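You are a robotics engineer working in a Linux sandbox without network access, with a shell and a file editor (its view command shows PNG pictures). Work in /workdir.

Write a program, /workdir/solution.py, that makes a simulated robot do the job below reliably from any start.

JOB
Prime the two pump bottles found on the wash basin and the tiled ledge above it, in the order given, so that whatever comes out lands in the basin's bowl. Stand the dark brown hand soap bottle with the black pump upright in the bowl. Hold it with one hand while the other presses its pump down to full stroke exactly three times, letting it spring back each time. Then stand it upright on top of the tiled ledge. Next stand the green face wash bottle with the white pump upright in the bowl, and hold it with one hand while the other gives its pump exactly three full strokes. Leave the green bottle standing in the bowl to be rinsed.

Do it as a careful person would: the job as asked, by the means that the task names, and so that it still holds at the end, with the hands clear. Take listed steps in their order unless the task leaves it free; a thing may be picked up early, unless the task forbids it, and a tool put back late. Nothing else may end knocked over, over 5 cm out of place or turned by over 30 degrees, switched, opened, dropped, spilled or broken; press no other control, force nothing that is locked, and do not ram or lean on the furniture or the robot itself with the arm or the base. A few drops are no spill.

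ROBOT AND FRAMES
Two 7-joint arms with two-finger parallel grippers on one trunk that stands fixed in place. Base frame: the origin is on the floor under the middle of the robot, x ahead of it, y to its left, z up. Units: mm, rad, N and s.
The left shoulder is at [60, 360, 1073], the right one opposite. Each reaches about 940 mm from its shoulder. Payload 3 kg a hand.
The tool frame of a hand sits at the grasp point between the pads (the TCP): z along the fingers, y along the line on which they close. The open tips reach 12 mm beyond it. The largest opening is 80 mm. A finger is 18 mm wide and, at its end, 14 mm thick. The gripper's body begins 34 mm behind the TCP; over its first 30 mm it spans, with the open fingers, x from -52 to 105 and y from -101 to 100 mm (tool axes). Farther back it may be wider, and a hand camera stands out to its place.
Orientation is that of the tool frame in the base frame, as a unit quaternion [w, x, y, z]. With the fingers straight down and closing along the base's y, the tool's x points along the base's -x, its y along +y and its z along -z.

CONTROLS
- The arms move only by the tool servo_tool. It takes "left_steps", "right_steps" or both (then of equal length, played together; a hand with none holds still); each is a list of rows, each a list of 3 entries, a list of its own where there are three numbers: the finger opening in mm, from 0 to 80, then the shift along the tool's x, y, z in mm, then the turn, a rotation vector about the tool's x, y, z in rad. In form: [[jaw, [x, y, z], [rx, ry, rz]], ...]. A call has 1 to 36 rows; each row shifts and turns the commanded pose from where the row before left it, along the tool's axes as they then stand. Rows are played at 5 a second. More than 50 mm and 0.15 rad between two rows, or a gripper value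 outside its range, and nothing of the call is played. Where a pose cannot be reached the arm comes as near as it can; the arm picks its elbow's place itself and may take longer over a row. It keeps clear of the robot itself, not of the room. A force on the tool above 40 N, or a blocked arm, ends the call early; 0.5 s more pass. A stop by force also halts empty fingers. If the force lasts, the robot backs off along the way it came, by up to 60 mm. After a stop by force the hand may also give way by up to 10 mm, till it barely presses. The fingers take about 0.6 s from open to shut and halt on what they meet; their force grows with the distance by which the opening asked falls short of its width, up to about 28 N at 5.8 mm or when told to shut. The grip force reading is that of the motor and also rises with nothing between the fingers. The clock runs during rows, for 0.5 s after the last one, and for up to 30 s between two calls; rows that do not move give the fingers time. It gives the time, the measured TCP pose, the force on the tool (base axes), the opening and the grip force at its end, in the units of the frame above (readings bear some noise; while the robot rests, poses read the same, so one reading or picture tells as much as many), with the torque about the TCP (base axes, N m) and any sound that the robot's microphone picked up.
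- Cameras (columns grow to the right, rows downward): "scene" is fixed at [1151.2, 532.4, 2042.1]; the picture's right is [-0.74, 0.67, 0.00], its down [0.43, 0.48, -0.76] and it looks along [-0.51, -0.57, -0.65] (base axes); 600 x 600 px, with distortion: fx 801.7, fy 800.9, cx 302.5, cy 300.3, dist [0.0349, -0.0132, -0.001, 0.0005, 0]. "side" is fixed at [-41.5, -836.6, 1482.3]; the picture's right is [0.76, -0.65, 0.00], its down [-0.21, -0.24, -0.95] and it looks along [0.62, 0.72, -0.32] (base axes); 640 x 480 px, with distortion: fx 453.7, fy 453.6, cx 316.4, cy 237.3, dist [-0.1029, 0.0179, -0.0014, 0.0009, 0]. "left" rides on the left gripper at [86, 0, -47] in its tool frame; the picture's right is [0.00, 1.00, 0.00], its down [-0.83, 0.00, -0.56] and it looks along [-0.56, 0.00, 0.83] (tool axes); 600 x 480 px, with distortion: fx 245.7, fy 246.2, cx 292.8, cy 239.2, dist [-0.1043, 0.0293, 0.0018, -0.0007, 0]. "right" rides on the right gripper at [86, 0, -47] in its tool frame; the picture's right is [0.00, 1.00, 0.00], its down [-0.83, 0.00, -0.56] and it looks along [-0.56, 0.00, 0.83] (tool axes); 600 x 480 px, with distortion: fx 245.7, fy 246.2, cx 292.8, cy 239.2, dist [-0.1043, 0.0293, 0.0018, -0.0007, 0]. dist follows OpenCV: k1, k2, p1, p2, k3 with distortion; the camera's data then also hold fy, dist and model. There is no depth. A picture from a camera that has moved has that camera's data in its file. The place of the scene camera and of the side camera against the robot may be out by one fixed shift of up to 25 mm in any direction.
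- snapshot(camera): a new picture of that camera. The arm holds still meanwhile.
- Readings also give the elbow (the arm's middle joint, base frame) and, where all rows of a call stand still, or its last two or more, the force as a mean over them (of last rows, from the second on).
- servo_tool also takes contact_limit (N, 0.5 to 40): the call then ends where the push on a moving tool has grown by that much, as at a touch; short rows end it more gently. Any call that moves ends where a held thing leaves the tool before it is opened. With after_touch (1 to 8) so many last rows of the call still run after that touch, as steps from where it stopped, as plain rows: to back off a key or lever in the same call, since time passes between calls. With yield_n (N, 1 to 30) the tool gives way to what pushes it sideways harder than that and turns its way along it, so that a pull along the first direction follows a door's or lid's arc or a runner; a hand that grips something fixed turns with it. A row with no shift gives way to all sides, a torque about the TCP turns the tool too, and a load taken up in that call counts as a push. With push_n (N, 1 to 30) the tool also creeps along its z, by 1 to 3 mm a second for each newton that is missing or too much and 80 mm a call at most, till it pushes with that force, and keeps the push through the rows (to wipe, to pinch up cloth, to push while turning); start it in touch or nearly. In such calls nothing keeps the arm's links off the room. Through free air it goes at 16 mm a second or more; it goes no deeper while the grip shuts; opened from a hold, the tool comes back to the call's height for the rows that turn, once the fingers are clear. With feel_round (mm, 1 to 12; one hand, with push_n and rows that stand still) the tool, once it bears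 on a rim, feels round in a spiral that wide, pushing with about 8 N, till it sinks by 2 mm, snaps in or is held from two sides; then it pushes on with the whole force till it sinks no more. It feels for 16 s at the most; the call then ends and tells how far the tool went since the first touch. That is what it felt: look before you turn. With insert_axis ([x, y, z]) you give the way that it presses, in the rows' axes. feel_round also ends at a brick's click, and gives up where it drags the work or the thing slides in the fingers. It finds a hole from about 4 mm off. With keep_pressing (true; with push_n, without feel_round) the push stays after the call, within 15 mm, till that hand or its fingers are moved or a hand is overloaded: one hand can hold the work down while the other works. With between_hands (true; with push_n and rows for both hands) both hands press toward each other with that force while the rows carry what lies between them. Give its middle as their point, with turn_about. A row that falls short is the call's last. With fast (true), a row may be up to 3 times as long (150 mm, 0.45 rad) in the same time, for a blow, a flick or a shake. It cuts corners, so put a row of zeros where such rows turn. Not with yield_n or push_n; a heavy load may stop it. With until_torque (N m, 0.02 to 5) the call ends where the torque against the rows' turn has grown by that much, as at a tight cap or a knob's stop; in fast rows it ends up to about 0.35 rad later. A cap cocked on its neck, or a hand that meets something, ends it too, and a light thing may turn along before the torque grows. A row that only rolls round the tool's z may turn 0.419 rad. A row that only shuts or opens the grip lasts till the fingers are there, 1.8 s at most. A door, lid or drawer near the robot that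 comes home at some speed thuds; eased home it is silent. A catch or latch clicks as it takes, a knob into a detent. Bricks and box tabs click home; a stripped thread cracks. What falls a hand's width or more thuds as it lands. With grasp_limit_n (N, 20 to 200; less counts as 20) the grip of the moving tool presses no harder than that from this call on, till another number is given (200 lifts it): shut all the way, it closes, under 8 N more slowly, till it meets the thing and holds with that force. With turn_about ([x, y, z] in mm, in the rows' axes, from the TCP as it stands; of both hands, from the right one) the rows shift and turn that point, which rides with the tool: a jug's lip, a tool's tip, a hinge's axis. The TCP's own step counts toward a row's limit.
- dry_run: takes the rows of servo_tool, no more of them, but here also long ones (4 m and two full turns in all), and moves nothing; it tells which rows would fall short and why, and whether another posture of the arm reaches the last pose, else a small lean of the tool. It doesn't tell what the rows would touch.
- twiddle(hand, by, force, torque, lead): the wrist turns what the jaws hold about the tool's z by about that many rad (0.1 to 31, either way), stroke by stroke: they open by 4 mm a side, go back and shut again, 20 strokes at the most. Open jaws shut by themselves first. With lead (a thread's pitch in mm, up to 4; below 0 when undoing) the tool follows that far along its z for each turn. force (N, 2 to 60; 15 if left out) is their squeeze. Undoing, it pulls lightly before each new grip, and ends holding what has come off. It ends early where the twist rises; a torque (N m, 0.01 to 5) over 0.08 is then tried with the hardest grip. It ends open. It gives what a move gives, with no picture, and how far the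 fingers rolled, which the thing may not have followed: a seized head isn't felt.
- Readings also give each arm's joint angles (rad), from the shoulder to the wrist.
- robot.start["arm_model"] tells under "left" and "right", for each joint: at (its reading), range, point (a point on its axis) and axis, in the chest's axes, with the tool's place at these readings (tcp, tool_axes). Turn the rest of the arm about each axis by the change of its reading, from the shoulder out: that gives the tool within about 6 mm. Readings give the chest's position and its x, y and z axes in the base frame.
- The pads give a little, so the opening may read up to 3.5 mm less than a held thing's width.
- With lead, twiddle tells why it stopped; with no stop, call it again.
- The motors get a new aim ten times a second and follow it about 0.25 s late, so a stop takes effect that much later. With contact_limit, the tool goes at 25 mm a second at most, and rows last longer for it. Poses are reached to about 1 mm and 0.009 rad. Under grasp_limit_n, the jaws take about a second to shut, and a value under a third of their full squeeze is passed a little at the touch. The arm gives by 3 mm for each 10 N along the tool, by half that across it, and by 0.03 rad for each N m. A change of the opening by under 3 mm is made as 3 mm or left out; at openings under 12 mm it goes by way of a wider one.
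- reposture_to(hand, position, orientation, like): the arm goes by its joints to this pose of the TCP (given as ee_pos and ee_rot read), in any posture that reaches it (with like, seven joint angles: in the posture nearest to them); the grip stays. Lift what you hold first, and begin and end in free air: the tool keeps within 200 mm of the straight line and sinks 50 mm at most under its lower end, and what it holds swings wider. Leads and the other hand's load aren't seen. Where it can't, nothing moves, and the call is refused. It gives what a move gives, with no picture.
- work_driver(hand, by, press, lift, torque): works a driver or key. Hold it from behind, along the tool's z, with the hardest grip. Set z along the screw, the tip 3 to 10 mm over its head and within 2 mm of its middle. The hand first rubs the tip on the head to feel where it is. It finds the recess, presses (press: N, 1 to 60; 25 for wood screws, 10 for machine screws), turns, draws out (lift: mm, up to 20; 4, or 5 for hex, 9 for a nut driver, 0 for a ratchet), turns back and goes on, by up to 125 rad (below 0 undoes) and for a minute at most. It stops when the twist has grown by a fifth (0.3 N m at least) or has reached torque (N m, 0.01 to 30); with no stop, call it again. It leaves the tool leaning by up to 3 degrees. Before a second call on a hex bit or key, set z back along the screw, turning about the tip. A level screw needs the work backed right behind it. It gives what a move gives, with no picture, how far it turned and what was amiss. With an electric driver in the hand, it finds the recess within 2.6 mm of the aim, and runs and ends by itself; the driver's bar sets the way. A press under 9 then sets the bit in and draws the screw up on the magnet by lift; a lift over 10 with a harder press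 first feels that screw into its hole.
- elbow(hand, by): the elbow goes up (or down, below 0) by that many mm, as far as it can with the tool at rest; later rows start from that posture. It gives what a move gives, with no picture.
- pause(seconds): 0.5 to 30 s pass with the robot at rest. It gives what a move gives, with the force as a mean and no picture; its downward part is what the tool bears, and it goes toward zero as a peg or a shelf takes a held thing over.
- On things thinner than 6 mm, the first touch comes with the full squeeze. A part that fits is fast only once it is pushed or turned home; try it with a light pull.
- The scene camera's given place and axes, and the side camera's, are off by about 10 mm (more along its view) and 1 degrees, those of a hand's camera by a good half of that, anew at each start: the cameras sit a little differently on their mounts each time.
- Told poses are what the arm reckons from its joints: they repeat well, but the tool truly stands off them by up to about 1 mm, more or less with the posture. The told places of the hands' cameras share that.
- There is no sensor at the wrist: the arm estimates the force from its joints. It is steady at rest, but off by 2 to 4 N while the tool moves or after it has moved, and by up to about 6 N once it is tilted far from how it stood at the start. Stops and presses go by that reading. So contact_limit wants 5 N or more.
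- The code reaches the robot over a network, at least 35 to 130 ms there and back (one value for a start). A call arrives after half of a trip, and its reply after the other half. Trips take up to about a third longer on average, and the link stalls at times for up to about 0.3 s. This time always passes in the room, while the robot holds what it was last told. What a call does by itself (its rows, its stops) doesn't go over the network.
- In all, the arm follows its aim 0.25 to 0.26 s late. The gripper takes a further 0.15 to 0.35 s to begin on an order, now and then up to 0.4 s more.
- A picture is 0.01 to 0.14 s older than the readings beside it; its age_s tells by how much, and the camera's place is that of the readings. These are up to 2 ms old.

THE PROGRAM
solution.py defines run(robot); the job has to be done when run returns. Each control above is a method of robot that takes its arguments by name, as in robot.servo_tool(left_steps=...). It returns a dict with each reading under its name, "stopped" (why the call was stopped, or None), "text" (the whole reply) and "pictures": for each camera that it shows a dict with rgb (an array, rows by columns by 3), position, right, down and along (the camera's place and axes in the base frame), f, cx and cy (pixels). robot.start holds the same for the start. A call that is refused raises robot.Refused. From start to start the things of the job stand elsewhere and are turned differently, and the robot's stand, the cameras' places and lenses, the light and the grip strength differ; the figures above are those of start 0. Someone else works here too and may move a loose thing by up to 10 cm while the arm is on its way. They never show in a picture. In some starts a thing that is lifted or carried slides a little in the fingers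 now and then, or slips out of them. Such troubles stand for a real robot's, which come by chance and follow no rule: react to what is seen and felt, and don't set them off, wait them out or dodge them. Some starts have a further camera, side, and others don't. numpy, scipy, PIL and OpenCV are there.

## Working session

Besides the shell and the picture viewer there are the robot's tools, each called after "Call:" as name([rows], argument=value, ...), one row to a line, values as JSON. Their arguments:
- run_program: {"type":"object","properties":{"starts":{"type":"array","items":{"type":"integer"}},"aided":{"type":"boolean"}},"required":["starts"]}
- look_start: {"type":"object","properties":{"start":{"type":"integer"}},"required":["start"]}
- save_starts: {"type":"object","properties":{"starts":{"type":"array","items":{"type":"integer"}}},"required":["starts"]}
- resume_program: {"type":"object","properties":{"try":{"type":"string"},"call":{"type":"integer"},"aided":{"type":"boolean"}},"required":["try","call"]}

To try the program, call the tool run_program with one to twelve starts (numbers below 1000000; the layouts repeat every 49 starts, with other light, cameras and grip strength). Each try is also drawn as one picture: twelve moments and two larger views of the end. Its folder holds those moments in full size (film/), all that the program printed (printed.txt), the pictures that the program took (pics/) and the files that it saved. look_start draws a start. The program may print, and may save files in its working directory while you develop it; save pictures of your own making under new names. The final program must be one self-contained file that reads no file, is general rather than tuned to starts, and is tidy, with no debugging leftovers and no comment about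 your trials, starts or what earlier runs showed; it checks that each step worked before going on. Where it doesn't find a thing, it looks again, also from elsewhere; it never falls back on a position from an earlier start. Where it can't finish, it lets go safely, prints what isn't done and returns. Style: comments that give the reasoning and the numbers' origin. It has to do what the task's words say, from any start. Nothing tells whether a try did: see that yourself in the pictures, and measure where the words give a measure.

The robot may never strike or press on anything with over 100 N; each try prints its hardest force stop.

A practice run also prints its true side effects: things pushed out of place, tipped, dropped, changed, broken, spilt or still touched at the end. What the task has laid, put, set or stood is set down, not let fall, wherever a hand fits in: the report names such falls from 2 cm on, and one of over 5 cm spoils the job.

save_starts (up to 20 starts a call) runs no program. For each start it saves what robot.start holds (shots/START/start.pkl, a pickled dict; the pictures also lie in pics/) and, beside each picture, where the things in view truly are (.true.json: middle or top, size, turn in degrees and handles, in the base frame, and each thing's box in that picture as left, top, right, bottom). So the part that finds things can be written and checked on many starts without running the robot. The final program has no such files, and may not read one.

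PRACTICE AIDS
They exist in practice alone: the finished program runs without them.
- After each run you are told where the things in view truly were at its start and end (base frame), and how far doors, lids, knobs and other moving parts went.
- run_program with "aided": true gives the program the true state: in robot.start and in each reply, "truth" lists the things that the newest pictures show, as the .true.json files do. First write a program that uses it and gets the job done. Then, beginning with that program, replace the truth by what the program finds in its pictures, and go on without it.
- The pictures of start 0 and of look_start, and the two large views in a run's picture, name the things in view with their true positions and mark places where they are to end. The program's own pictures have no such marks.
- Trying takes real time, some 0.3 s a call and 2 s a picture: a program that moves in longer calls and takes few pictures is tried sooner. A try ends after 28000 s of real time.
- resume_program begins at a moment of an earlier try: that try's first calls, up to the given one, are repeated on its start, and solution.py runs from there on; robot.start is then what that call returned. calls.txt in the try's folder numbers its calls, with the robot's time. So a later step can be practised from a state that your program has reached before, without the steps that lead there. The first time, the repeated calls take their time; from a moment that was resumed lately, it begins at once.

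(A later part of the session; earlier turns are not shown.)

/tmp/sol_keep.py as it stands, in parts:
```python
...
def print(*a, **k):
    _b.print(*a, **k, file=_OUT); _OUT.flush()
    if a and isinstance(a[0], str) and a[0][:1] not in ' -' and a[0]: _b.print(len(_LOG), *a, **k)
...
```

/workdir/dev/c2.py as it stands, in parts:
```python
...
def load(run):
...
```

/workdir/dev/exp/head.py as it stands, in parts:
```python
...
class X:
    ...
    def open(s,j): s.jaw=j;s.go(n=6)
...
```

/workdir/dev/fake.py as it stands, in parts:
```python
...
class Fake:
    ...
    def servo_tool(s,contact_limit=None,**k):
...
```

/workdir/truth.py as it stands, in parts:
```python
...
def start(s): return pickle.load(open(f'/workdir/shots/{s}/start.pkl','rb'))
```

```bash
cd /workdir && kill 8318; wc -l /tmp/cover1.txt; grep -c -v BOWL /tmp/cover1.txt; grep -v BOWL /tmp/cover1.txt | head; cat runs/021_start206/solution.py; for r in 016_start206 019_start219 019_start223 019_start224 020_start215 020_start230 016_start203 019_start221; do echo == $r; grep -B1 -A1 "push.*stopped" runs/$r/trace.txt | cut -c1-220; done
```

```text
87 /tmp/cover1.txt
0
def run(robot):
    def pump(r): return [t.get('now') for t in r.get('truth', []) if t['name'] == 'hand soap pump']
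    print('before', robot.start.get('left_ee_pos'), pump(robot.start))
    r = robot.servo_tool(**{'left_steps': [[0.0, [-0.004374271787387585, -0.003477433653984008, 1.2499875092181583], [9.202638546279214e-20, -1.7167944626765945e-19, -3.483376143498387e-17]], [0.0, [-0.004374271787341399, -0.0034774336540408513, 1.249987509218272], [9.202638546279214e-20, -1.7167944626765945e-19, -3.483376143498387e-17]]]})
    print(r['left_ee_pos'], r['left_wrist_force'], r['stopped'], pump(r))
== 016_start206
  stage left off 0.01 merit 54
    push 10.3 1.8 stopped in row 2 (left hand): the force on the tool passed its limit at 40 N (the readings are from after the stop); the commanded pose is now the measured one
    push 17.5 -1.3     push 24.9 -1.7 
== 019_start219
    push 19.1 0.6     push 24.0 -0.4     push 31.0 -0.5 
    push 20.4 0.3     push 14.1 4.1 stopped in row 2 (right hand): the force on the tool passed its limit at 40 N (the readings are from after the stop); the commanded pose is now the measured one
    push 23.7 0.3     push 28.6 -0.5     push 31.7 -0.5 
== 019_start223
    push 17.6 -0.3     push 23.6 -0.3 
    push 11.9 4.0 stopped in row 2 (left hand): the force on the tool passed its limit at 40 N (the readings are from after the stop); the commanded pose is now the measured one
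    push 18.9 -0.2     push 26.9 -0.4 
== 019_start224
    push 17.0 -0.2     push 24.0 -0.4 
    push 12.1 3.3 stopped in row 2 (left hand): the force on the tool passed its limit at 40 N (the readings are from after the stop); the commanded pose is now the measured one
    push 17.6 -0.3     push 23.5 -0.4 
== 020_start215
    push 19.6 0.0     push 24.4 -0.3 
    push 20.4 0.4     push 13.5 3.6 stopped in row 2 (left hand): the force on the tool passed its limit at 40 N (the readings are from after the stop); the commanded pose is now the measured one
    push 21.8 -0.1     push 26.5 -0.4 
== 020_start230
    push 20.3 -1.2     push 25.1 -1.3 
    push 15.9 -1.0     push 11.8 2.2 stopped in row 2 (left hand): the force on the tool passed its limit at 40 N (the readings are from after the stop); the commanded pose is now the measured one
    fit hand soap  6305 679:q1.05/1213,2,0 857:q1.04/1114,5,5 1037:q0.98/1975,4,0 1122:q1.03/1884,3,0
--
    push 20.3 0.5     push 24.5 -0.6     push 33.2 -0.6 
    push 18.5 1.0     push 13.9 3.9 stopped in row 2 (left hand): the force on the tool passed its limit at 40 N (the readings are from after the stop); the commanded pose is now the measured one
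    push 20.9 0.3     push 25.5 -0.3     push 31.2 -0.3 
== 016_start203
== 019_start221
    push 19.0 1.1     push 25.1 -0.1     push 27.2 -0.1 
    push 22.0 0.8     push 14.4 4.6 stopped in row 2 (right hand): the force on the tool passed its limit at 40 N (the readings are from after the stop); the commanded pose is now the measured one
    push 21.4 1.1     push 25.0 0.0     push 30.8 0.0 
```

```bash
cd /workdir && sed -n 55,70p runs/016_start206/calls.txt | cut -c1-250; cat dev/log.py; python3 dev/log.py runs/016_start206 54 72 | cut -c1-260
```

```text
55 128.0 s servo_tool
56 130.4 s servo_tool
57 134.1 s servo_tool
58 135.9 s servo_tool
59 137.7 s servo_tool
60 140.1 s servo_tool
61 141.3 s servo_tool
62 143.3 s servo_tool
63 144.9 s pause
64 147.5 s servo_tool
65 148.5 s servo_tool
66 149.5 s servo_tool
67 151.7 s servo_tool
68 153.3 s pause
69 155.7 s servo_tool
70 156.7 s servo_tool
import pickle,sys,numpy as np
np.set_printoptions(precision=2,suppress=True,linewidth=200)
st,log=pickle.load(open(sys.argv[1]+'/log.pkl','rb'))
a,b=(int(sys.argv[2]),int(sys.argv[3])) if len(sys.argv)>3 else (0,len(log))
for i,(n,k,r) in list(enumerate(log,1))[a-1 if a else 0:b]:
    if n=='snapshot': print(i,n,k['camera'],r.get('t'));continue
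    h=k.get('hand') or ('left' if 'left_steps' in k else 'right')
    print(i,n[:5],h[0],r['t'],len(k.get(h+'_steps',[])),r[h+'_ee_pos'],'F',r[h+'_wrist_force'],'o',r[h+'_opening'],(np.array(k['like']),np.array(r[h+'_joint angles'])) if 'like' in k and len(sys.argv)>4 else '',r['stopped'] or '')
54 servo r 125.1 6 [382.7, 305.3, 899.2] F [4.3, -1.8, 3.2] o 27.3  
55 servo l 128.0 11 [122.1, 464.8, 1535.6] F [-1.0, -0.8, 0.9] o 0.0  
56 servo l 130.4 9 [281.7, 552.9, 1430.3] F [-1.5, 0.1, 0.3] o 0.0  
57 servo l 134.1 15 [357.9, 323.8, 1087.1] F [-0.4, 0.7, 0.5] o 0.0  
58 servo l 135.9 5 [383.5, 306.3, 995.0] F [-1.1, -0.1, 1.5] o 0.0  
59 servo l 137.7 6 [382.0, 308.2, 954.5] F [-0.4, -0.8, 1.5] o 0.0  
60 servo l 140.1 9 [382.9, 307.5, 935.1] F [-2.6, 0.6, 16.2] o 0.0  
61 servo l 141.3 2 [383.3, 307.3, 937.3] F [-1.5, 0.2, 11.8] o 8.6  stopped in row 2 (left hand): the force on the tool passed its limit at 40 N (the readings are from after the stop); the commanded pose is now the measured one
62 servo l 143.3 7 [382.2, 309.2, 959.5] F [-0.2, -1.1, -1.3] o 0.0  
63 pause r 144.9 0 [383.0, 305.1, 899.4] F [3.6, -1.8, 3.8] o 27.3  
64 servo l 147.5 10 [382.3, 308.1, 935.7] F [-0.8, 2.2, 15.3] o 0.0  
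65 servo l 148.5 2 [382.2, 308.2, 934.2] F [-0.5, 1.9, 16.3] o 0.0  
66 servo l 149.5 2 [382.2, 308.2, 933.8] F [-1.7, 2.7, 23.7] o 0.0  
67 servo l 151.7 8 [381.2, 307.4, 956.0] F [-0.2, -0.7, -0.9] o 0.0  
68 pause r 153.3 0 [382.9, 305.1, 899.4] F [3.2, -2.3, 3.6] o 27.3  
69 servo l 155.7 9 [382.2, 307.8, 935.5] F [-3.8, -2.3, 16.8] o 0.0  
70 servo l 156.7 2 [382.1, 307.9, 934.0] F [-5.4, -2.1, 19.9] o 0.0  
71 servo l 157.7 2 [382.1, 307.9, 933.9] F [-5.8, -1.7, 25.7] o 0.0  
72 servo l 159.9 8 [381.3, 309.3, 955.1] F [0.6, -0.6, -1.3] o 0.0  
```

```bash
cd /workdir && cat > dev/spikes.py <<'EOF'
import pickle,sys,glob,numpy as np
from scipy.spatial.transform import Rotation
for d in sorted(sum((glob.glob(a) for a in sys.argv[1:]),[])):
    try: st,log=pickle.load(open(d+'/log.pkl','rb'))
    except Exception: continue
    for i,(n,k,r) in enumerate(log,1):
        if n=='servo_tool' and r['stopped'] and '40 N' in r['stopped']:
            h='left' if 'left_steps' in k else 'right';o='left' if h=='right' else 'right'
            w,x,y,z=r[h+'_ee_rot'];R=Rotation.from_quat([x,y,z,w]).as_matrix()
            print(d,i,h,'tilt %.0f'%np.degrees(np.arccos(-R[2,2])),'y.z %.2f x.z %.2f'%(R[2,1],R[2,0]))
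            for j in range(i-2,min(i+2,len(log))+1):
                q=log[j-1][2]
                if h+'_ee_pos' in q: print('    ',j,log[j-1][0][:5],q['t'],q[h+'_ee_pos'],q[h+'_wrist_force'],q[h+'_wrist_torque'],'o',q[h+'_opening'],q[h+'_grasp_force'],'| other',q.get(o+'_ee_pos'),q.get(o+'_wrist_force'),q.get(o+'_opening'))
EOF
python3 dev/spikes.py 'runs/01[3469]*' 'runs/020*'
```

```text
runs/013_start105 157 left tilt 0 y.z -0.01 x.z 0.00
     155 servo 305.1 [371.4, 235.7, 947.6] [-0.3, -0.2, -0.4] [-0.24, -0.07, -0.02] o 0.0 28.5 | other [370.8, 232.0, 892.0] [-0.1, 1.2, 5.8] 28.1
     156 servo 307.5 [371.6, 234.9, 928.0] [-2.2, 5.1, 14.1] [-0.26, 0.0, 0.02] o 0.0 28.8 | other [371.0, 231.7, 892.0] [0.8, 0.8, 5.9] 28.1
     157 servo 308.5 [371.8, 234.3, 930.9] [-1.6, -0.2, 10.9] [-0.11, -0.03, 0.04] o 2.6 1.9 | other [370.9, 231.7, 892.0] [1.3, 0.9, 6.0] 28.1
     158 servo 310.1 [371.8, 234.4, 926.8] [-3.9, 1.2, 23.0] [-0.08, 0.14, 0.04] o 1.0 4.4 | other [371.0, 231.6, 892.0] [1.4, 2.0, 6.0] 28.1
     159 servo 311.0 [371.8, 234.4, 926.7] [-7.0, 3.7, 35.1] [-0.05, 0.16, -0.04] o 1.0 4.3 | other [371.0, 231.6, 892.0] [2.4, 2.1, 6.0] 28.1
runs/013_start107 159 right tilt 36 y.z -0.00 x.z -0.58
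     157 servo 301.6 [321.0, 254.6, 944.3] [0.3, 1.2, 0.3] [-0.1, -0.09, 0.06] o 0.0 23.2 | other [321.9, 257.7, 893.0] [2.1, 0.3, 2.4] 28.6
     158 servo 303.6 [320.7, 254.5, 931.9] [3.3, -1.5, 16.8] [-0.1, 0.02, 0.03] o 0.0 23.0 | other [321.7, 257.8, 893.0] [1.1, -0.1, 2.9] 28.6
     159 servo 304.9 [321.2, 254.6, 935.7] [1.7, -1.6, 11.0] [0.01, 0.1, 0.07] o 0.0 0.1 | other [321.8, 257.8, 893.0] [0.9, 2.9, 2.1] 28.6
     160 servo 306.5 [321.3, 254.6, 930.6] [0.6, -1.8, 17.8] [-0.12, -0.17, 0.01] o 0.0 0.0 | other [321.9, 257.8, 893.0] [1.1, 1.3, 3.9] 28.6
     161 servo 307.7 [320.9, 254.4, 929.8] [-0.3, -2.1, 27.3] [-0.09, -0.15, -0.05] o 0.0 0.1 | other [321.9, 257.8, 893.0] [1.6, 2.3, 3.1] 28.6
runs/013_start121 60 right tilt 0 y.z -0.00 x.z 0.00
     58 servo 128.5 [384.4, -209.6, 954.0] [0.4, 1.2, -0.2] [-0.27, -0.08, -0.04] o 0.0 24.8 | other [386.8, -207.5, 898.7] [-0.9, 0.4, -3.7] 27.7
     59 servo 131.0 [384.9, -208.5, 935.4] [-5.3, -4.8, 20.2] [-0.12, 0.07, -0.12] o 0.0 24.1 | other [387.2, -206.6, 898.9] [1.7, 1.7, -3.8] 27.7
     60 servo 132.0 [385.4, -208.0, 939.3] [-3.3, -1.7, 12.3] [-0.06, 0.04, -0.14] o 8.2 0.0 | other [387.3, -206.5, 898.9] [1.3, 0.1, -3.8] 27.7
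     61 servo 133.4 [386.1, -208.0, 935.2] [-2.9, -1.2, 20.8] [-0.19, 0.09, -0.08] o 1.6 4.5 | other [387.3, -206.6, 898.8] [1.8, -0.6, -3.9] 27.7
     62 servo 134.6 [386.4, -207.5, 935.0] [-6.6, -3.7, 35.1] [-0.2, 0.17, -0.04] o 1.6 4.5 | other [387.5, -206.3, 898.9] [2.9, -0.4, -4.0] 28.1
runs/013_start132 54 left tilt 0 y.z 0.00 x.z 0.00
     52 servo 110.1 [369.0, 185.6, 955.0] [-1.1, 1.5, 2.2] [0.0, -0.07, -0.09] o 0.0 20.3 | other [369.0, 182.9, 898.7] [1.0, 0.2, -1.7] 27.7
     53 servo 112.6 [370.1, 185.3, 935.5] [-1.4, 6.5, 19.3] [0.23, 0.09, -0.07] o 0.0 20.6 | other [369.5, 182.4, 898.4] [3.0, -1.3, -1.1] 27.7
     54 servo 113.7 [370.6, 184.4, 938.7] [-2.3, 2.4, 12.8] [0.06, -0.04, -0.06] o 7.7 0.2 | other [369.6, 182.3, 898.5] [2.5, 0.2, -1.0] 27.7
     55 servo 115.3 [371.1, 183.9, 938.9] [-2.8, 3.3, 12.1] [0.15, 0.18, 0.03] o 1.5 0.3 | other [369.9, 181.9, 898.5] [1.9, -0.4, -1.5] 27.7
     56 servo 117.0 [371.1, 184.0, 934.3] [-6.1, 4.7, 24.4] [0.03, 0.06, -0.11] o 0.0 20.2 | other [369.7, 182.2, 898.5] [3.0, -0.5, -1.4] 27.7
runs/013_start132 55 left tilt 0 y.z 0.00 x.z 0.00
     53 servo 112.6 [370.1, 185.3, 935.5] [-1.4, 6.5, 19.3] [0.23, 0.09, -0.07] o 0.0 20.6 | other [369.5, 182.4, 898.4] [3.0, -1.3, -1.1] 27.7
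     54 servo 113.7 [370.6, 184.4, 938.7] [-2.3, 2.4, 12.8] [0.06, -0.04, -0.06] o 7.7 0.2 | other [369.6, 182.3, 898.5] [2.5, 0.2, -1.0] 27.7
     55 servo 115.3 [371.1, 183.9, 938.9] [-2.8, 3.3, 12.1] [0.15, 0.18, 0.03] o 1.5 0.3 | other [369.9, 181.9, 898.5] [1.9, -0.4, -1.5] 27.7
     56 servo 117.0 [371.1, 184.0, 934.3] [-6.1, 4.7, 24.4] [0.03, 0.06, -0.11] o 0.0 20.2 | other [369.7, 182.2, 898.5] [3.0, -0.5, -1.4] 27.7
     57 servo 118.0 [371.2, 183.7, 934.2] [-8.5, 6.6, 36.3] [0.09, 0.1, -0.12] o 0.0 19.9 | other [369.9, 182.0, 898.5] [3.8, -1.0, -1.4] 27.7
runs/013_start132 63 left tilt 0 y.z -0.00 x.z 0.00
     61 servo 125.7 [368.6, 186.3, 956.5] [-0.7, 0.0, -1.0] [0.2, 0.06, -0.13] o 0.0 20.5 | other [369.5, 182.2, 898.6] [0.5, 0.2, -1.3] 27.6
     62 servo 128.3 [369.1, 186.0, 936.2] [-3.2, 3.4, 19.3] [0.21, 0.26, -0.06] o 0.0 20.4 | other [369.7, 181.9, 898.6] [2.1, 0.2, -1.2] 27.6
     63 servo 129.5 [369.3, 185.7, 939.0] [-2.8, 3.4, 12.2] [0.09, 0.17, 0.12] o 0.0 0.0 | other [369.8, 181.8, 898.6] [0.6, -0.5, -0.8] 27.6
     64 servo 130.9 [369.7, 185.4, 934.4] [-6.0, 6.6, 23.9] [0.07, 0.06, -0.11] o 0.0 0.0 | other [370.0, 181.5, 898.7] [2.4, -1.3, -1.2] 27.6
     65 servo 131.9 [369.7, 185.4, 934.4] [-7.2, 7.6, 30.7] [0.08, 0.09, -0.07] o 0.0 0.1 | other [370.0, 181.4, 898.7] [2.6, -1.6, -1.6] 27.6
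runs/013_start132 158 left tilt 0 y.z -0.00 x.z 0.00
     156 servo 325.2 [367.7, 184.9, 949.2] [-1.7, -0.2, -2.1] [0.2, -0.12, -0.16] o 0.0 20.5 | other [367.9, 182.2, 891.7] [0.5, -0.8, -0.3] 28.1
     157 servo 327.8 [368.1, 184.6, 928.2] [-1.6, 4.3, 20.5] [0.31, 0.03, 0.02] o 0.0 20.1 | other [368.4, 181.9, 891.7] [3.5, -0.7, -0.5] 28.1
     158 servo 328.9 [368.1, 184.1, 931.9] [-2.9, -0.5, 12.5] [0.19, -0.13, -0.09] o 2.7 5.7 | other [368.3, 181.9, 891.7] [3.6, -0.3, 0.0] 28.1
     159 servo 330.3 [368.4, 184.1, 927.4] [-4.4, 2.3, 21.5] [0.07, 0.08, -0.17] o 1.8 4.6 | other [368.4, 181.8, 891.6] [2.3, -1.3, -0.1] 28.1
     160 servo 331.3 [368.4, 184.1, 927.3] [-6.6, 4.1, 30.6] [0.12, 0.12, -0.16] o 1.8 4.6 | other [368.4, 181.8, 891.7] [3.2, -0.9, -0.1] 28.1
runs/013_start138 57 left tilt 0 y.z 0.00 x.z -0.00
     55 servo 120.5 [330.0, 160.0, 955.3] [-1.8, 1.7, -2.9] [-0.24, -0.28, -0.02] o 0.0 18.6 | other [330.5, 156.0, 897.9] [-2.0, 0.1, -2.7] 27.4
     56 servo 122.9 [330.5, 159.3, 934.9] [-4.1, 6.6, 16.0] [-0.11, -0.35, 0.16] o 0.0 18.6 | other [330.7, 155.5, 898.0] [-0.7, -0.9, -2.9] 27.4
     57 servo 123.8 [330.9, 158.9, 938.6] [-4.7, 2.0, 9.1] [0.06, -0.18, 0.09] o 0.0 0.1 | other [331.0, 155.4, 898.0] [-0.2, -0.2, -2.4] 27.4
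     58 servo 125.4 [331.1, 158.4, 934.2] [-6.0, 5.9, 22.2] [0.01, -0.2, 0.07] o 0.0 0.0 | other [331.2, 155.0, 898.1] [1.0, -0.7, -2.9] 27.4
     59 servo 126.4 [331.2, 158.3, 934.1] [-6.2, 6.8, 30.2] [-0.04, -0.07, 0.06] o 0.0 0.0 | other [331.3, 154.9, 898.1] [0.9, -0.3, -2.6] 27.4
runs/016_start203 180 left tilt 35 y.z 0.00 x.z 0.57
     178 servo 386.3 [331.2, 207.7, 948.5] [0.4, -1.3, -0.2] [0.18, 0.04, -0.08] o 0.0 20.4 | other [331.5, 204.2, 891.9] [1.7, 0.5, 2.2] 28.1
     179 pause 387.9 [331.0, 207.5, 948.4] [0.4, -1.2, 0.0] [0.19, 0.06, -0.08] o 0.0 21.2 | other [331.6, 204.2, 891.9] [1.2, 0.5, 2.3] 28.1
     180 servo 390.5 [331.7, 207.4, 933.1] [-3.1, -1.5, 13.2] [0.09, -0.09, -0.11] o 0.0 0.0 | other [331.8, 204.2, 892.0] [2.1, 1.9, 1.7] 28.1
     181 servo 392.3 [331.2, 207.2, 953.9] [0.1, -1.0, -1.2] [-0.09, -0.22, -0.19] o 0.0 0.1 | other [331.6, 204.2, 891.9] [0.9, 0.7, 1.7] 28.1
     182 pause 393.9 [331.4, 207.3, 953.8] [0.1, -1.0, -1.1] [-0.09, -0.21, -0.2] o 0.0 0.1 | other [331.7, 204.2, 891.9] [1.0, 0.9, 1.6] 28.1
runs/016_start206 61 left tilt 0 y.z 0.00 x.z 0.01
     59 servo 137.7 [382.0, 308.2, 954.5] [-0.4, -0.8, 1.5] [0.04, -0.11, 0.07] o 0.0 30.1 | other [382.6, 305.2, 899.1] [3.6, -1.8, 3.4] 27.3
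     60 servo 140.1 [382.9, 307.5, 935.1] [-2.6, 0.6, 16.2] [0.06, -0.06, 0.09] o 0.0 29.4 | other [383.0, 305.2, 899.4] [5.2, -2.2, 3.4] 27.3
     61 servo 141.3 [383.3, 307.3, 937.3] [-1.5, 0.2, 11.8] [0.04, 0.05, 0.03] o 8.6 5.0 | other [383.0, 305.1, 899.4] [3.9, -0.5, 3.3] 27.3
     62 servo 143.3 [382.2, 309.2, 959.5] [-0.2, -1.1, -1.3] [0.17, -0.03, -0.17] o 0.0 0.0 | other [382.9, 305.1, 899.4] [3.9, -1.2, 3.8] 27.3
     63 pause 144.9 [382.2, 309.2, 959.7] [-0.1, -1.2, -1.2] [0.16, -0.02, -0.16] o 0.0 0.1 | other [383.0, 305.1, 899.4] [3.6, -1.8, 3.8] 27.3
runs/019_start219 171 right tilt 0 y.z 0.01 x.z 0.00
     169 servo 377.3 [386.5, -204.4, 929.8] [-2.1, -4.9, 17.3] [-0.15, 0.14, -0.05] o 0.0 30.1 | other [388.5, -201.6, 891.9] [3.8, 0.9, 4.2] 28.4
     170 servo 378.3 [386.9, -204.5, 927.8] [-4.2, -4.9, 20.3] [-0.13, 0.05, 0.02] o 0.0 30.4 | other [388.7, -201.7, 891.9] [4.4, 0.1, 4.1] 28.4
     171 servo 379.4 [386.9, -204.2, 931.6] [-0.7, -0.9, 14.0] [-0.03, 0.21, -0.06] o 3.1 0.0 | other [388.9, -201.7, 891.9] [2.5, -1.3, 3.9] 28.4
     172 servo 381.3 [386.1, -204.3, 951.5] [0.6, 0.6, -3.3] [-0.08, 0.03, -0.18] o 0.0 0.0 | other [388.6, -201.6, 891.9] [0.8, -0.2, 3.7] 28.4
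     173 pause 382.9 [386.1, -204.2, 951.4] [0.6, 0.7, -3.3] [-0.09, 0.02, -0.18] o 0.0 0.1 | other [388.7, -201.6, 891.9] [0.9, -0.1, 3.7] 28.4
runs/019_start221 172 right tilt 0 y.z -0.00 x.z -0.00
     170 servo 369.3 [355.1, -173.7, 930.1] [-4.9, -3.1, 18.6] [-0.17, -0.02, 0.23] o 0.0 32.8 | other [357.0, -170.9, 891.2] [0.9, 6.2, 1.7] 27.5
     171 servo 370.3 [354.9, -173.4, 928.3] [-6.1, -3.8, 21.5] [-0.19, -0.02, 0.26] o 0.0 33.5 | other [357.0, -170.7, 891.2] [1.4, 6.5, 1.4] 27.5
     172 servo 371.4 [355.4, -172.5, 932.1] [-3.1, 0.2, 13.9] [-0.05, -0.11, 0.05] o 3.8 1.7 | other [356.7, -170.6, 891.1] [-0.4, 3.6, 1.5] 27.5
     173 servo 373.2 [354.5, -174.7, 950.5] [-0.9, 1.4, -1.2] [-0.03, 0.0, -0.03] o 0.0 0.2 | other [357.1, -170.6, 891.1] [0.8, 2.8, 0.2] 27.5
     174 pause 374.8 [354.5, -174.7, 950.5] [-0.8, 1.4, -1.2] [-0.05, 0.01, -0.01] o 0.0 0.0 | other [357.1, -170.7, 891.1] [1.2, 3.0, 0.2] 27.5
runs/019_start223 179 left tilt 0 y.z -0.00 x.z 0.00
     177 pause 402.3 [382.5, 214.0, 946.8] [-0.4, 0.3, -0.6] [-0.02, -0.08, -0.14] o 0.0 27.4 | other [382.3, 210.6, 891.2] [-1.4, 0.4, -2.3] 28.0
     178 servo 404.4 [382.8, 213.7, 928.6] [-2.9, 2.5, 16.2] [0.31, 0.02, 0.16] o 0.0 27.9 | other [382.5, 210.3, 891.2] [-0.2, -0.1, -2.2] 28.0
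     179 servo 405.6 [382.9, 213.2, 931.5] [-1.5, 1.5, 11.3] [0.12, -0.04, -0.03] o 1.4 1.9 | other [382.3, 210.4, 891.2] [0.0, 0.4, -2.3] 27.8
     180 servo 407.7 [382.0, 213.9, 951.7] [0.6, -1.1, 0.2] [0.22, 0.06, 0.03] o 0.0 0.2 | other [382.4, 210.4, 891.2] [-1.4, 0.9, -2.2] 27.8
     181 pause 409.3 [382.0, 213.8, 951.7] [0.6, -1.3, -0.1] [0.27, 0.0, 0.03] o 0.0 0.0 | other [382.4, 210.4, 891.2] [-1.4, 1.0, -2.2] 27.8
runs/019_start224 198 left tilt 0 y.z 0.00 x.z 0.00
     196 pause 401.4 [371.3, 235.1, 947.7] [-0.1, 2.3, -1.2] [-0.22, 0.03, -0.14] o 0.0 30.0 | other [370.8, 230.7, 891.1] [-2.3, -3.7, 0.3] 27.7
     197 servo 403.8 [371.7, 234.5, 928.7] [-3.5, 3.5, 14.5] [-0.18, 0.22, 0.32] o 0.0 29.5 | other [370.9, 230.6, 891.2] [-0.5, -3.5, 0.4] 27.7
     198 servo 404.9 [371.5, 234.3, 930.8] [-1.5, 1.8, 10.9] [-0.19, 0.23, 0.21] o 0.0 0.0 | other [371.0, 230.4, 891.4] [-1.9, -3.9, 2.2] 27.7
     199 servo 406.9 [372.1, 234.6, 951.6] [0.8, 1.9, -0.4] [-0.22, 0.21, -0.04] o 0.0 0.0 | other [370.8, 230.6, 891.3] [-2.6, -3.4, 1.2] 27.7
     200 pause 408.4 [372.0, 234.6, 951.4] [0.9, 2.1, -0.6] [-0.24, 0.22, -0.04] o 0.0 0.1 | other [370.8, 230.6, 891.3] [-2.8, -3.4, 1.2] 27.7
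runs/020_start215 166 left tilt 0 y.z -0.00 x.z 0.00
     164 servo 357.8 [380.7, 209.8, 929.0] [-3.8, 4.3, 18.4] [-0.01, 0.05, -0.02] o 0.0 28.0 | other [382.4, 207.4, 891.1] [3.2, 0.3, 0.2] 28.3
     165 servo 358.8 [380.5, 209.6, 927.9] [-4.5, 4.7, 19.7] [0.0, -0.03, 0.02] o 0.0 28.1 | other [382.5, 207.4, 891.1] [3.2, -0.1, 0.2] 28.3
     166 servo 359.6 [381.1, 209.3, 931.1] [-2.9, 1.6, 12.8] [0.17, -0.22, 0.0] o 6.7 0.1 | other [382.5, 207.3, 891.1] [2.2, 1.3, 0.2] 28.3
     167 servo 361.6 [380.7, 210.7, 951.5] [-0.8, -0.3, -1.7] [0.32, -0.01, 0.06] o 0.0 0.0 | other [382.5, 207.3, 891.1] [1.6, 0.0, 0.0] 28.3
     168 pause 363.1 [380.8, 210.6, 951.7] [-0.7, -0.3, -1.7] [0.31, -0.01, 0.07] o 0.0 0.1 | other [382.5, 207.3, 891.1] [1.5, 0.0, 0.1] 28.3
runs/020_start230 72 left tilt 0 y.z 0.00 x.z -0.00
     70 servo 159.5 [335.7, 155.7, 936.7] [-2.2, 5.1, 11.2] [-0.19, 0.13, 0.16] o 0.0 20.5 | other [336.6, 151.9, 899.2] [1.9, -3.7, -0.4] 28.4
     71 servo 160.5 [335.6, 155.8, 934.5] [-2.3, 5.2, 14.2] [-0.22, 0.09, 0.1] o 0.0 20.3 | other [336.5, 152.0, 899.2] [1.7, -3.9, 0.3] 28.4
     72 servo 161.6 [335.9, 155.3, 937.7] [-2.2, 4.1, 10.1] [-0.27, 0.1, 0.02] o 8.4 0.1 | other [336.5, 151.9, 899.2] [0.9, -3.1, 1.0] 28.4
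     73 servo 163.6 [335.7, 156.4, 959.7] [0.6, 1.7, -2.0] [-0.29, 0.14, -0.06] o 0.0 0.0 | other [336.6, 152.0, 899.2] [0.3, -3.0, 0.4] 28.4
     74 pause 165.1 [335.7, 156.5, 959.6] [0.4, 1.8, -1.9] [-0.3, 0.1, -0.05] o 0.0 0.1 | other [336.6, 152.0, 899.2] [0.3, -2.8, 0.3] 28.4
runs/020_start230 172 left tilt 0 y.z -0.01 x.z -0.00
     170 servo 368.9 [373.8, 184.1, 930.0] [-6.5, 2.4, 14.3] [-0.23, -0.08, 0.11] o 0.0 18.3 | other [373.7, 180.7, 891.7] [4.4, -2.8, -0.5] 27.5
     171 servo 369.9 [373.9, 184.0, 928.5] [-7.7, 2.2, 16.9] [-0.24, -0.12, 0.1] o 0.0 18.2 | other [373.7, 180.7, 891.7] [3.8, -2.1, -0.3] 27.5
     172 servo 371.0 [375.0, 183.4, 931.4] [-2.7, 1.7, 12.3] [-0.25, 0.05, -0.06] o 9.9 0.0 | other [373.4, 180.6, 891.7] [4.6, 0.3, -0.3] 27.5
     173 servo 373.0 [372.6, 184.6, 950.9] [-1.8, 0.6, -0.6] [-0.12, -0.1, 0.13] o 0.0 0.0 | other [373.7, 180.6, 891.7] [1.5, -2.4, -0.5] 27.5
     174 pause 374.6 [372.7, 184.4, 950.9] [-1.8, 0.5, -0.7] [-0.11, -0.11, 0.12] o 0.0 0.0 | other [373.7, 180.5, 891.7] [1.3, -2.1, -0.5] 27.5
```

```bash
cd /workdir && cat src/3_plan.py
```

```text
# ----------------------------------------------------------------- planning
# Every move is a chain of straight lines made by servo_tool, whose joints follow() foresees;
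# reposture_to is not used, since it picks its way itself and doesn't see the room.  A visit
# goes from the parking place to a "stage" in free air, on to a stand-off and straight to its
# target.  Many ways are drawn at random, and ranked by a merit that is mainly clearance in mm.

PAD_MIDDLE = 3.0        # the pads reach from 6 mm behind the TCP to 12 mm beyond it
STAND_OFF = 85.0        # from here the hand's camera sees the whole bottle before the grip
LEAST_GAP = 3.0         # about the error of a place found from near by
FREE_AIR = 30.0         # least clearance on the way between parking place and stage
SLIDE = 26.0            # a collar that slides out of the pads goes this far till the pump's head catches
LIFT = 40.0             # a bottle is lifted this high first, and lowered by touch from this height
# An idle arm is folded back over its own shoulder, fingers down, the wrist's joints in mid-range.
PARKED = np.array([0, -0.9, 0, 1.9, 0, 2.14, -0.8])

Grips = namedtuple("Grips", "tool jaw width merit")
Visits = namedtuple("Visits", "index way track jaw merit")
Transfer = namedtuple("Transfer", "hand visit tool width carry away merit")
Priming = namedtuple("Priming", "hand hold press bearing merit")


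def aimed(bearing, tilt, roll):
    """Tool axes with level jaws, pointing along bearing and tilt below the level.

    With roll 0 the hand's camera is underneath, with roll pi it is on top.
    """
    return rot(2, bearing) @ rot(1, np.pi / 2 + tilt) @ rot(2, roll)


def collar_grips(bottle, bearing, tilt, roll):
    """Tool poses, in the bottle frame, with the pads just above the collar's middle and clear of the shoulder."""
    low, high, _ = bottle.collar
    return backed(pose(aimed(bearing, tilt, roll), ((low + high) / 2 + 2.5) * UP), PAD_MIDDLE)


def subset(table, which):
    return type(table)(*(column[which] for column in table))


def grips_on(bottle):
    """Ways to take the bottle, as tool poses in the bottle frame, that touch nothing else of it.

    The collar is best: it is round and slim, and the bottle hangs upright from it; best of all
    with one finger under the nozzle, which catches it if it slides.  Where the nozzle is in the
    way, the body is taken, an oval one across its flat sides.  A fallen bottle is taken from above
    by its body, near enough to its weight not to swivel.
    """
    (long, short), (low, high, neck) = bottle.half_axes, bottle.collar
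    around, middle = rad(np.arange(0, 360, 10)), (low + high) / 2
    flat = around if long == short else bottle.long_axis + rad([-8, 0, 8, 172, 180, 188])
    kinds = [  # bearings, height of the pads, how far they stay short of the axis, opening, width, merit
        (around, middle + 2.5, 0, 58, 2 * neck, 6), (around, middle + 2.5, 0, 38, 2 * neck, 0),
        (flat, bottle.shoulder - 8, 3, 80, 2 * short, 0)]
    if lies(bottle.pose):
        down = np.arctan2(-bottle.pose[2, 1], -bottle.pose[2, 0]) + rad(np.arange(-24, 25, 8))
        kinds = [(down, bottle.shoulder - below, 3, 80, 2 * long, 0) for below in (8, 18)]
    parts = []
    for bearings, height, short_by, jaw, width, merit in kinds:
        bearing, tilt, roll = combos(bearings, rad(np.arange(0, 51, 10)), [0, np.pi])
        tool = backed(pose(aimed(bearing, tilt, roll), height * UP), PAD_MIDDLE + short_by)
        gap = np.minimum.reduce(
            [ball_gap(moved(backed(tool, mm), hand_balls(jaw)), bottle.balls) for mm in (0, 12, 24, 36)]
            + [ball_gap(moved(tool, hand_balls(width)), bottle.pump_balls)])
        same, catch = np.ones(len(tool)), (height > low) & (np.abs(np.sin(bearing)) > 0.85)
        kind = Grips(tool, jaw * same, width * same, merit + 16 * catch + 1.5 * np.minimum(gap, 8) - 4 * tilt)
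        parts.append(subset(kind, gap > LEAST_GAP))
    return Grips(*map(np.concatenate, zip(*parts)))


def by_jaw(measure, T, jaws):
    """measure(poses, jaw) for poses that each have an opening of their own."""
    gaps = np.empty(len(T))
    for jaw in np.unique(jaws):
        gaps[jaws == jaw] = measure(T[jaws == jaw], jaw)
    return gaps


def best_of_each(group, merit, count):
    """Indices of the count highest merits within each group."""
    order = np.lexsort((-merit, group))
    rank = np.arange(len(order)) - np.searchsorted(group[order], group[order])
    return order[rank < count]


def posture_merit(arm_gap, room):
    return np.minimum(arm_gap, 45) / 4 + 20 * np.minimum(room, 0.55)


class Planner:
    """Plans in a room of known pose, from the arms' joints as they stand."""

    TRAVEL = (4,) * 6       # steps checked on each leg of the way to a stage,
    INWARD = (4, 5)         # and from there to the stand-off and to the target

    def __init__(self, room, joints, rng):
        self.room, self.joints, self.rng = room, joints, rng
        self.empty = Obstacles(room)

    def among(self, bottles):
        return self.empty.plus(*(moved(b.pose, b.balls) for b in bottles if b.pose is not None))

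    def around(self, hand, bottles):
        """Obstacles for a hand: the room, these bottles and the other arm."""
        return self.among(bottles).plus(robot_balls(OTHER[hand], self.joints(OTHER[hand]), 80)[0])

    def stages(self, T):
        """A pose in free air near each T: higher, and farther from the wall."""
        away = self.rng.uniform((-90, -30, 30), (-10, 30, 110), (len(T), 3))
        return shifted(T, away @ self.room[:3, :3].T)

    def travels(self, hand, guides, bend=0.35):
        """Ways that take the tool where it would go if the joints went to the guides on bent lines.

        The arm will end in another posture than its guide, but its wrist turns the right way round.
        """
        start, share = self.joints(hand), np.linspace(0, 1, len(self.TRAVEL) + 1)[1:, None, None]
        bends = self.rng.normal(0, bend, guides.shape) * self.rng.uniform(0, 2, (len(guides), 1))
        return [frames(hand, q)[:, 8] for q in start + share * (guides - start) + np.sin(np.pi * share) * bends]

    def guides(self, hand, T, count):
        """Up to count postures for each pose T, the nearer to the present one the likelier."""
        Q, index = postures(hand, T, self.rng, samples=10)
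        keep = best_of_each(index, self.rng.uniform(0, 2, len(Q)) - norm(Q - self.joints(hand), axis=1), count)
        return Q[keep], index[keep]

    @staticmethod
    def along(measure, track):
        return measure(track.reshape(-1, *track.shape[2:])).reshape(track.shape[:2])

    def homeward(self, hand, obstacles):
        """A clear way to the parking place or, failing that, a part of the way there; else None."""
        start = self.joints(hand)
        for part in (1, 0.5, 0.2):
            guides = start + part * (PARKED - start) + self.rng.normal(0, 0.3, (700, 7)) * (part < 1)
            way = self.travels(hand, guides, bend=0.5 * part)
            track, room = follow(hand, start, way, self.TRAVEL)
            off = norm(track[:, -1] - PARKED, axis=1)
            able = np.nonzero(room > min(JOINT_ROOM, joint_room(start) - 0.02))[0]
            able = able[np.argsort(off[able])[:300]]
            if not len(able):
                continue
            gaps = self.along(lambda q: obstacles.whole_gap(hand, q, 80), track[able])
            # Out of a tight spot the clearance has to grow only step by step.
            spare = (gaps - np.minimum(gaps[:, :1] - 3 + 3 * np.arange(gaps.shape[1]), FREE_AIR))[:, 1:].min(1)
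            merit = np.minimum(spare, 25) - 30 * off[able] + 20 * np.minimum(room[able], 0.55)
            best = np.argmax(np.where(spare > 0, merit, -np.inf))
            if spare[best] > 0:
                return [T[able[best]] for T in way]
        return None

    def arm_fits(self, hand, way, obstacles):
        """Whether the arm, from its joints as they stand, can follow the way and stays clear."""
        counts = [int(span(a, b) / 25) + 1 for a, b in zip([tool_pose(hand, self.joints(hand))] + way, way)]
        track, room = follow(hand, self.joints(hand), [T[None] for T in way], counts)
        return room[0] > 0.03 and obstacles.arm_gap(hand, track[0, 1:]).min() > 0

    def grip_fits(self, hand, T, jaw, bottles):
        """Whether the open hand stays clear on the last of its way in to the pose T."""
        way_in = np.array([backed(T, mm) for mm in (0, 12, 24, 36)])
        return self.around(hand, bottles).hand_gap(way_in, jaw).min() > 0

    def inner_gaps(self, hand, track, jaws, obstacles, target):
        """Least gaps of hand and arm along tracks (n, steps, 7) from a stage to a target.

        The target's own balls count only up to the stand-off: grips_on has seen to the rest.
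        """
        n, steps = track.shape[:2]
        tools = frames(hand, track.reshape(-1, 7))[:, 8].reshape(n, steps, 4, 4)
        outer, with_target = self.INWARD[0] + 1, obstacles.plus(target)
        hand_gap = np.c_[
            self.along(lambda T: by_jaw(with_target.hand_gap, T, np.repeat(jaws, outer)), tools[:, :outer]),
            self.along(lambda T: by_jaw(obstacles.hand_gap, T, np.repeat(jaws, steps - outer)), tools[:, outer:])]
        return hand_gap.min(1), self.along(lambda q: with_target.arm_gap(hand, q), track).min(1)

    def visits(self, hand, T, near, jaws, obstacles, target, count, tries=1500):
        """Up to count ways to each of the poses T, by way of a stage and of near.

        Each has the index of its pose, its own poses (n, 8, 4, 4), its joints, opening and merit.
        """
        able = np.nonzero(np.minimum(by_jaw(obstacles.hand_gap, T, jaws),
                                     by_jaw(obstacles.hand_gap, near, jaws)) > LEAST_GAP)[0]
        index = np.repeat(able, int(np.clip(tries / 3 / max(len(able), 1), 1, 6)))
        stages, with_target = self.stages(near[index]), obstacles.plus(target)
        staged = with_target.hand_gap(stages, 80) > FREE_AIR
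        guides, which = self.guides(hand, stages[staged], 3)
        index = index[staged][which]
        way = self.travels(hand, guides) + [near[index], T[index]]
        track, room = follow(hand, self.joints(hand), way, self.TRAVEL + self.INWARD)
        way, at_stage = np.stack(way, 1), sum(self.TRAVEL)

        # The cheap tests come first.
        keep = np.nonzero(room > JOINT_ROOM)[0]
        gap = with_target.arm_gap(hand, track[keep, -1])
        keep, merit = keep[gap > LEAST_GAP], posture_merit(gap, room[keep])[gap > LEAST_GAP]
        keep = keep[best_of_each(index[keep], merit, 3 * count)]
        hand_gap, arm_gap = self.inner_gaps(hand, track[keep, at_stage:], jaws[index[keep]], obstacles, target)
        clear = np.minimum(hand_gap, arm_gap) > LEAST_GAP
        keep, merit = keep[clear], (2 * np.minimum(hand_gap, 14) + posture_merit(arm_gap, room[keep]))[clear]
        gap = self.along(lambda q: with_target.whole_gap(hand, q, 80), track[keep, 1:at_stage + 1]).min(1)
        keep, merit = keep[gap > FREE_AIR], (merit + np.minimum(gap, 60) / 6)[gap > FREE_AIR]
        best = best_of_each(index[keep], merit, count)
        keep = keep[best]
        return Visits(index[keep], way[keep], track[keep], jaws[index[keep]], merit[best])

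    def lookout(self, hand):
        """A way to some pose in front of the ledge from which the hand's camera overlooks the basin, or None.

        It keeps off the whole ledge and deck, since a bottle may stand anywhere there.
        """
        u, v, z = np.c_[combos([385], np.arange(-480, 400, 70), [LEDGE_Z + 75]),
                        combos([230], np.arange(-280, 281, 70), [DECK_Z + 80])]
        anywhere = moved(self.room, np.c_[u, v, z, np.full(len(u), 115)])
        v, bearing, tilt = self.rng.uniform((-200, -0.5, 0.1), (200, 0.5, 0.8), (30, 3)).T
        T = self.room @ pose(aimed(bearing, tilt, np.pi), np.outer(v, (0, 1, 0)) + (60, 0, 1330))
        visits = self.visits(hand, T, T, np.full(len(T), 80), self.around(hand, []), anywhere, 1)
        return subset(visits, 0) if len(visits.index) else None

    def primings(self, bottle, at, others, any_nozzle=False):
        """Ways to hold the bottle, standing at pose at, with one hand and press it with the other.

        The nozzle has to point away from the holding hand, so that the squirt falls in the bowl.
        With any_nozzle, the bottle may still be turned to suit.  The best comes first.
        """
        bearing, tilt, roll = combos(rad(np.arange(0, 360, 20) if any_nozzle else np.arange(-80, 81, 10)),
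                                     rad([10, 20, 30]), [0, np.pi])
        holds = at @ collar_grips(bottle, bearing, tilt, roll)
        aside = np.zeros(len(holds)) if any_nozzle else np.abs(bearing)
        # The shut fingertips press, upright or leaning; their lowest edge is rounded by 4 mm.
        turn, lean, roll = combos(rad(np.arange(0, 360, 30)), rad([90, 72, 55]), [0, np.pi])
        R = aimed(turn, lean, roll)
        edge = np.c_[-5 * np.sign(np.round(R[:, 2, 0], 3)), np.zeros(len(R)), np.full(len(R), 8)]
        presses = at @ pose(R, (bottle.top + 4 - bottle.STROKE) * UP - np.einsum("nij,nj->ni", R, edge))
        target, found = moved(at, bottle.body_balls if any_nozzle else bottle.balls), []
        tries = 500 if any_nozzle else 1500
        for hand in HANDS:
            other = OTHER[hand]
            hold = self.visits(hand, holds, backed(holds, STAND_OFF), np.full(len(holds), 58),
                               self.around(hand, others), target, 2, tries)
            if not len(hold.index):
                continue
            press = self.visits(other, presses, shifted(presses, 60 * UP), np.zeros(len(presses)),
                                self.among(others), target, 3, tries)
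            if not len(press.index):
                continue
            down, above = (robot_balls(other, press.track[:, step], 0) for step in (-1, -1 - self.INWARD[1]))
            for i, held in enumerate(robot_balls(hand, hold.track[:, -1], 2 * bottle.collar[2])):
                # The two pairs of fingers are near each other by design, and are left out.
                gap = np.minimum.reduce([ball_gap(down[:, :-16], held), ball_gap(down[:, -16:], held[:-16]),
                                         ball_gap(above, held)])
                merit = press.merit + 12 * lean[press.index] + 1.2 * np.minimum(gap, 28)
                for j in np.argsort(-np.where(gap > 12, merit, -np.inf))[:min(6, np.sum(gap > 12))]:
                    if ball_gap(robot_balls(other, press.track[j, :sum(self.TRAVEL) + 1], 0), held).min() > FREE_AIR:
                        h = hold.index[i]
                        found.append(Priming(hand, subset(hold, i), subset(press, j), heading(at) + bearing[h],
                                             hold.merit[i] + merit[j] - 8 * tilt[h] - 5 * aside[h]))
                        break
        return sorted(found, key=lambda priming: -priming.merit)

    def bowl_places(self, bottle, others):
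        """Bottle poses in the bowl from which it can be primed, and their merits.

        The spots lie beside the drain, and so far inside the flat floor (200 x 300 mm) that
        the nozzle's tip is over it whichever way it points.
        """
        places, merits, nozzles = [], [], rad(np.arange(0, 360, 10))
        for u, v in ((-40, 0), (-30, -55), (-30, 55), (10, -80), (10, 80)):
            at = self.room @ pose(p=(u, v, BOWL_Z))
            ways = self.primings(bottle, at, others, any_nozzle=True)
            if ways:
                aside = np.abs(wrap(nozzles[:, None] - [way.bearing for way in ways]))
                merit = np.where(aside < rad(55), [way.merit for way in ways] - 5 * aside, -np.inf).max(1)
                places.append(pose(rot(2, nozzles), at[:3, 3])[np.isfinite(merit)])
                merits.append(merit[np.isfinite(merit)])
        if not places:
            raise Setback("no way was found for both hands into the bowl")
        return np.concatenate(places), np.concatenate(merits)

    def ledge_places(self, others):
        """Bottle poses on the ledge's free stretch, well in from its edge and away from other bottles."""
        u, v, nozzle = combos([345, 360], np.arange(-300, 241, 20), rad(np.arange(0, 360, 10)))
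        places = self.room @ pose(rot(2, nozzle), np.c_[u, v, np.full(len(u), LEDGE_Z)])
        # Half a gripper, 100 mm, and a nozzle have to fit in beside the bottle that is taken next;
        # up to 100 mm more are welcome, since someone may shift that bottle meanwhile.
        apart = np.full(len(u), 300.0)
        for other in others:
            if other.pose is not None:
                apart = np.minimum(apart, norm(places[:, :3, 3] - other.pose[:3, 3], axis=1))
        return places[apart > 130], np.interp(apart[apart > 130], (130, 200, 300), (0, 23, 33))

    def spare_places(self, bottle, others):
        """Bottle poses on the level where it stands, from which it can be taken with slanting fingers.

        Only such a grip reaches down into the bowl.  A bottle that is hemmed in, or whose nozzle is
        in the way of that, is first stood here; if the whole turn can't be had, a part of it helps.
        A fallen bottle may be stood on any level.
        """
        spots = ([(345, v, LEDGE_Z) for v in (-240, -120, 0, 120, 240)]
                 + [(215, v, DECK_Z) for v in (-230, -190, -150, 150)] + [(-30, v, BOWL_Z) for v in (-80, 0, 80)])
        nozzles = rad(np.arange(0, 360, 10))
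        bearing, tilt, roll = combos(nozzles, rad([20, 30]), [0, np.pi])
        places, merits = [], []
        for spot in [spot for spot in spots if lies(bottle.pose) or abs(spot[2] - bottle.pose[2, 3]) < 10]:
            at = pose(p=apply(self.room, spot))
            T, merit = at @ collar_grips(bottle, bearing, tilt, roll), np.full(len(nozzles), -100.0)
            for hand in HANDS:
                visits = self.visits(hand, T, backed(T, STAND_OFF), np.full(len(T), 58), self.around(hand, others),
                                     moved(at, bottle.body_balls), 1, 500)
                # The fingers pass a nozzle that is up to 90 degrees off their own direction.
                beyond = np.maximum(np.abs(wrap(nozzles[:, None] - bearing[visits.index])) - rad(90), 0)
                merit = np.maximum(merit, (visits.merit / 2 - 12 * (beyond > 0) - 30 * beyond).max(1, initial=-100))
            turned_there = pose(rot(2, nozzles), at[:3, 3])
            changed = [span(bottle.pose, place) > 70 for place in turned_there]     # less would hardly help
            places.append(turned_there[changed])
            merits.append(merit[changed])
        return np.concatenate(places), np.concatenate(merits)

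    def carry_ways(self, start, end):
        """Random ways between bottle poses: lift, off the ledge or deck, over the place, down."""
        n, rng, to_room = len(end), self.rng, inv(self.room)
        (u, v, z), b = (to_room @ start)[:3, 3], (to_room @ end)[:, :3, 3]
        # The lift leans away from the wall, but only towards the middle of the deck or ledge, and a little
        # to either side, to get away from the tap.  A fallen bottle needs room for its foot to swing down.
        outward, rise = np.clip(u - (360 if z > DECK_Z + 50 else 225), 0, 12), LIFT + 60 * lies(start)
        lift = np.outer(rng.uniform(-16, 16, n), (0, 1, 0)) + (u - outward, v, z + rise)
        over = b + np.outer(LIFT + np.where(b[:, 2] > DECK_Z + 50, 5, rng.uniform(5, 120, n)), UP)
        high, low = np.where(lift[:, 2:] > over[:, 2:], lift, over), np.where(lift[:, 2:] > over[:, 2:], over, lift)
        via = high + rng.uniform(0, 1, (n, 1)) * (low - high) * (1, 1, 0)
        via += rng.uniform((-60, -50, 0), (0, 50, 30), (n, 3))
        via[:, 0] = np.minimum(via[:, 0], rng.uniform(80, 220, n))
        part_turn = Rotation.from_rotvec(turn_between(start, end) * rng.uniform(0, 1, (n, 1))).as_matrix()
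        return [pose(start[:3, :3], apply(self.room, lift)), pose(part_turn @ start[:3, :3], apply(self.room, via)),
                pose(end[:, :3, :3], apply(self.room, over)), end]

    def draw(self, merits, count, floor):
        """Random indices, those of better merit more often, but none less than floor as often as the best."""
        weights = np.exp((merits - merits.max()) / 8) + floor
        return self.rng.choice(len(merits), count, p=weights / weights.sum())

    def transfer(self, bottle, places, place_merits, others, tries=3000):
        """The best way found to take the bottle and stand it at one of the places, or None."""
        grips, best, place_merits = grips_on(bottle), None, place_merits - place_merits.max()
        T, target = bottle.pose @ grips.tool, moved(bottle.pose, bottle.balls)
        for hand in HANDS:
            obstacles = self.around(hand, others)
            visits = self.visits(hand, T, backed(T, STAND_OFF), grips.jaw, obstacles, target, 2, 2500)
            if not len(visits.index):
                continue
            # Pair grips with places at random; poor places too, since the good ones may be out of reach.
            g, merit = visits.index, visits.merit + grips.merit[visits.index]
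            i, j = self.draw(merit, 4 * tries, floor=0), self.draw(place_merits, 4 * tries, floor=0.1)
            end = places[j] @ grips.tool[g[i]]
            wrist = apply(end, [(0, 0, -207)])[:, 0] * (1, 1 if hand == "right" else -1, 1)
            turn = norm(turn_between(bottle.pose, places[j]), axis=1)
            # The wrist reaches 790 mm with the elbow still bent; near half a turn its sense would be unsure.
            keep = np.nonzero((norm(wrist - SHOULDER, axis=1) < 790) & (turn < 2.6))[0][:2 * tries]
            keep = keep[by_jaw(obstacles.hand_gap, end[keep], visits.jaw[i[keep]]) > 8][:tries]
            if not len(keep):
                continue
            i, j, turn = i[keep], j[keep], turn[keep]
            tool, jaws = grips.tool[g[i]], visits.jaw[i]
            carry = [B @ tool for B in self.carry_ways(bottle.pose, places[j])]
            away = [backed(carry[-1], STAND_OFF), self.stages(backed(carry[-1], STAND_OFF))]
            steps = (2, 12, 12, 4)
            joints, room = follow(hand, visits.track[i, -1], carry + away, steps + self.INWARD[::-1])
            score = merit[i] + place_merits[j] + 20 * np.minimum(room, 0.55) - 3 * turn
            for k in [k for k in np.argsort(-score) if room[k] > JOINT_ROOM][:400]:
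                # What the checks below add is at most 24 for the hand and load and 11 for the arm.
                if best is not None and score[k] + 35 < best.merit + 2:
                    break
                held, free = joints[k, :sum(steps) + 1], joints[k, sum(steps):]
                load = moved(inv(tool[k]), np.r_[bottle.balls, bottle.body_balls - (0, 0, SLIDE, 0)])
                tools = frames(hand, held)[:, 8]
                gap = min(obstacles.hand_gap(tools, grips.width[g[i[k]]]).min(),
                          obstacles.gap(moved(tools[steps[0]:-steps[-1]], load)).min())
                if gap < LEAST_GAP:
                    continue
                placed = moved(places[j[k]], bottle.balls)
                hand_gap, arm_gap = self.inner_gaps(hand, free[None, ::-1], jaws[k:k + 1], obstacles, placed)
                gap, arm_gap = min(gap, hand_gap[0]), min(arm_gap[0], obstacles.arm_gap(hand, held, load).min())
                total = score[k] + 1.2 * min(gap, 20) + min(arm_gap, 45) / 4
                if (min(gap, arm_gap) > LEAST_GAP and (best is None or total > best.merit)
                        and obstacles.plus(placed).whole_gap(hand, free[-1], 80)[0] > FREE_AIR):
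                    best = Transfer(hand, subset(visits, i[k]), tool[k], grips.width[g[i[k]]],
                                    [T[k] for T in carry], [T[k] for T in away], total)
        return best
```

```bash
cd /workdir && cp solution.py dev/solution_batch020.py && cat > solution.py <<'EOF'
def run(robot):
    def pump(r): return [t.get('now') for t in r.get('truth', []) if t['name'] == 'hand soap pump']
    print('before', robot.start.get('left_ee_pos'), pump(robot.start))
    rows = [[0.0, [0, 0, 0.25], [0, 0, 0]]] * 16 + [[0.0, [0, 0, 0], [0, 0, 0]]] * 3 + [[0.0, [0, 0, -4], [0, 0, 0]]] * 7
    r = robot.servo_tool(left_steps=rows)
    print(r['left_ee_pos'], r['left_wrist_force'], r['stopped'], pump(r))
EOF
```

```text
(no output)
```

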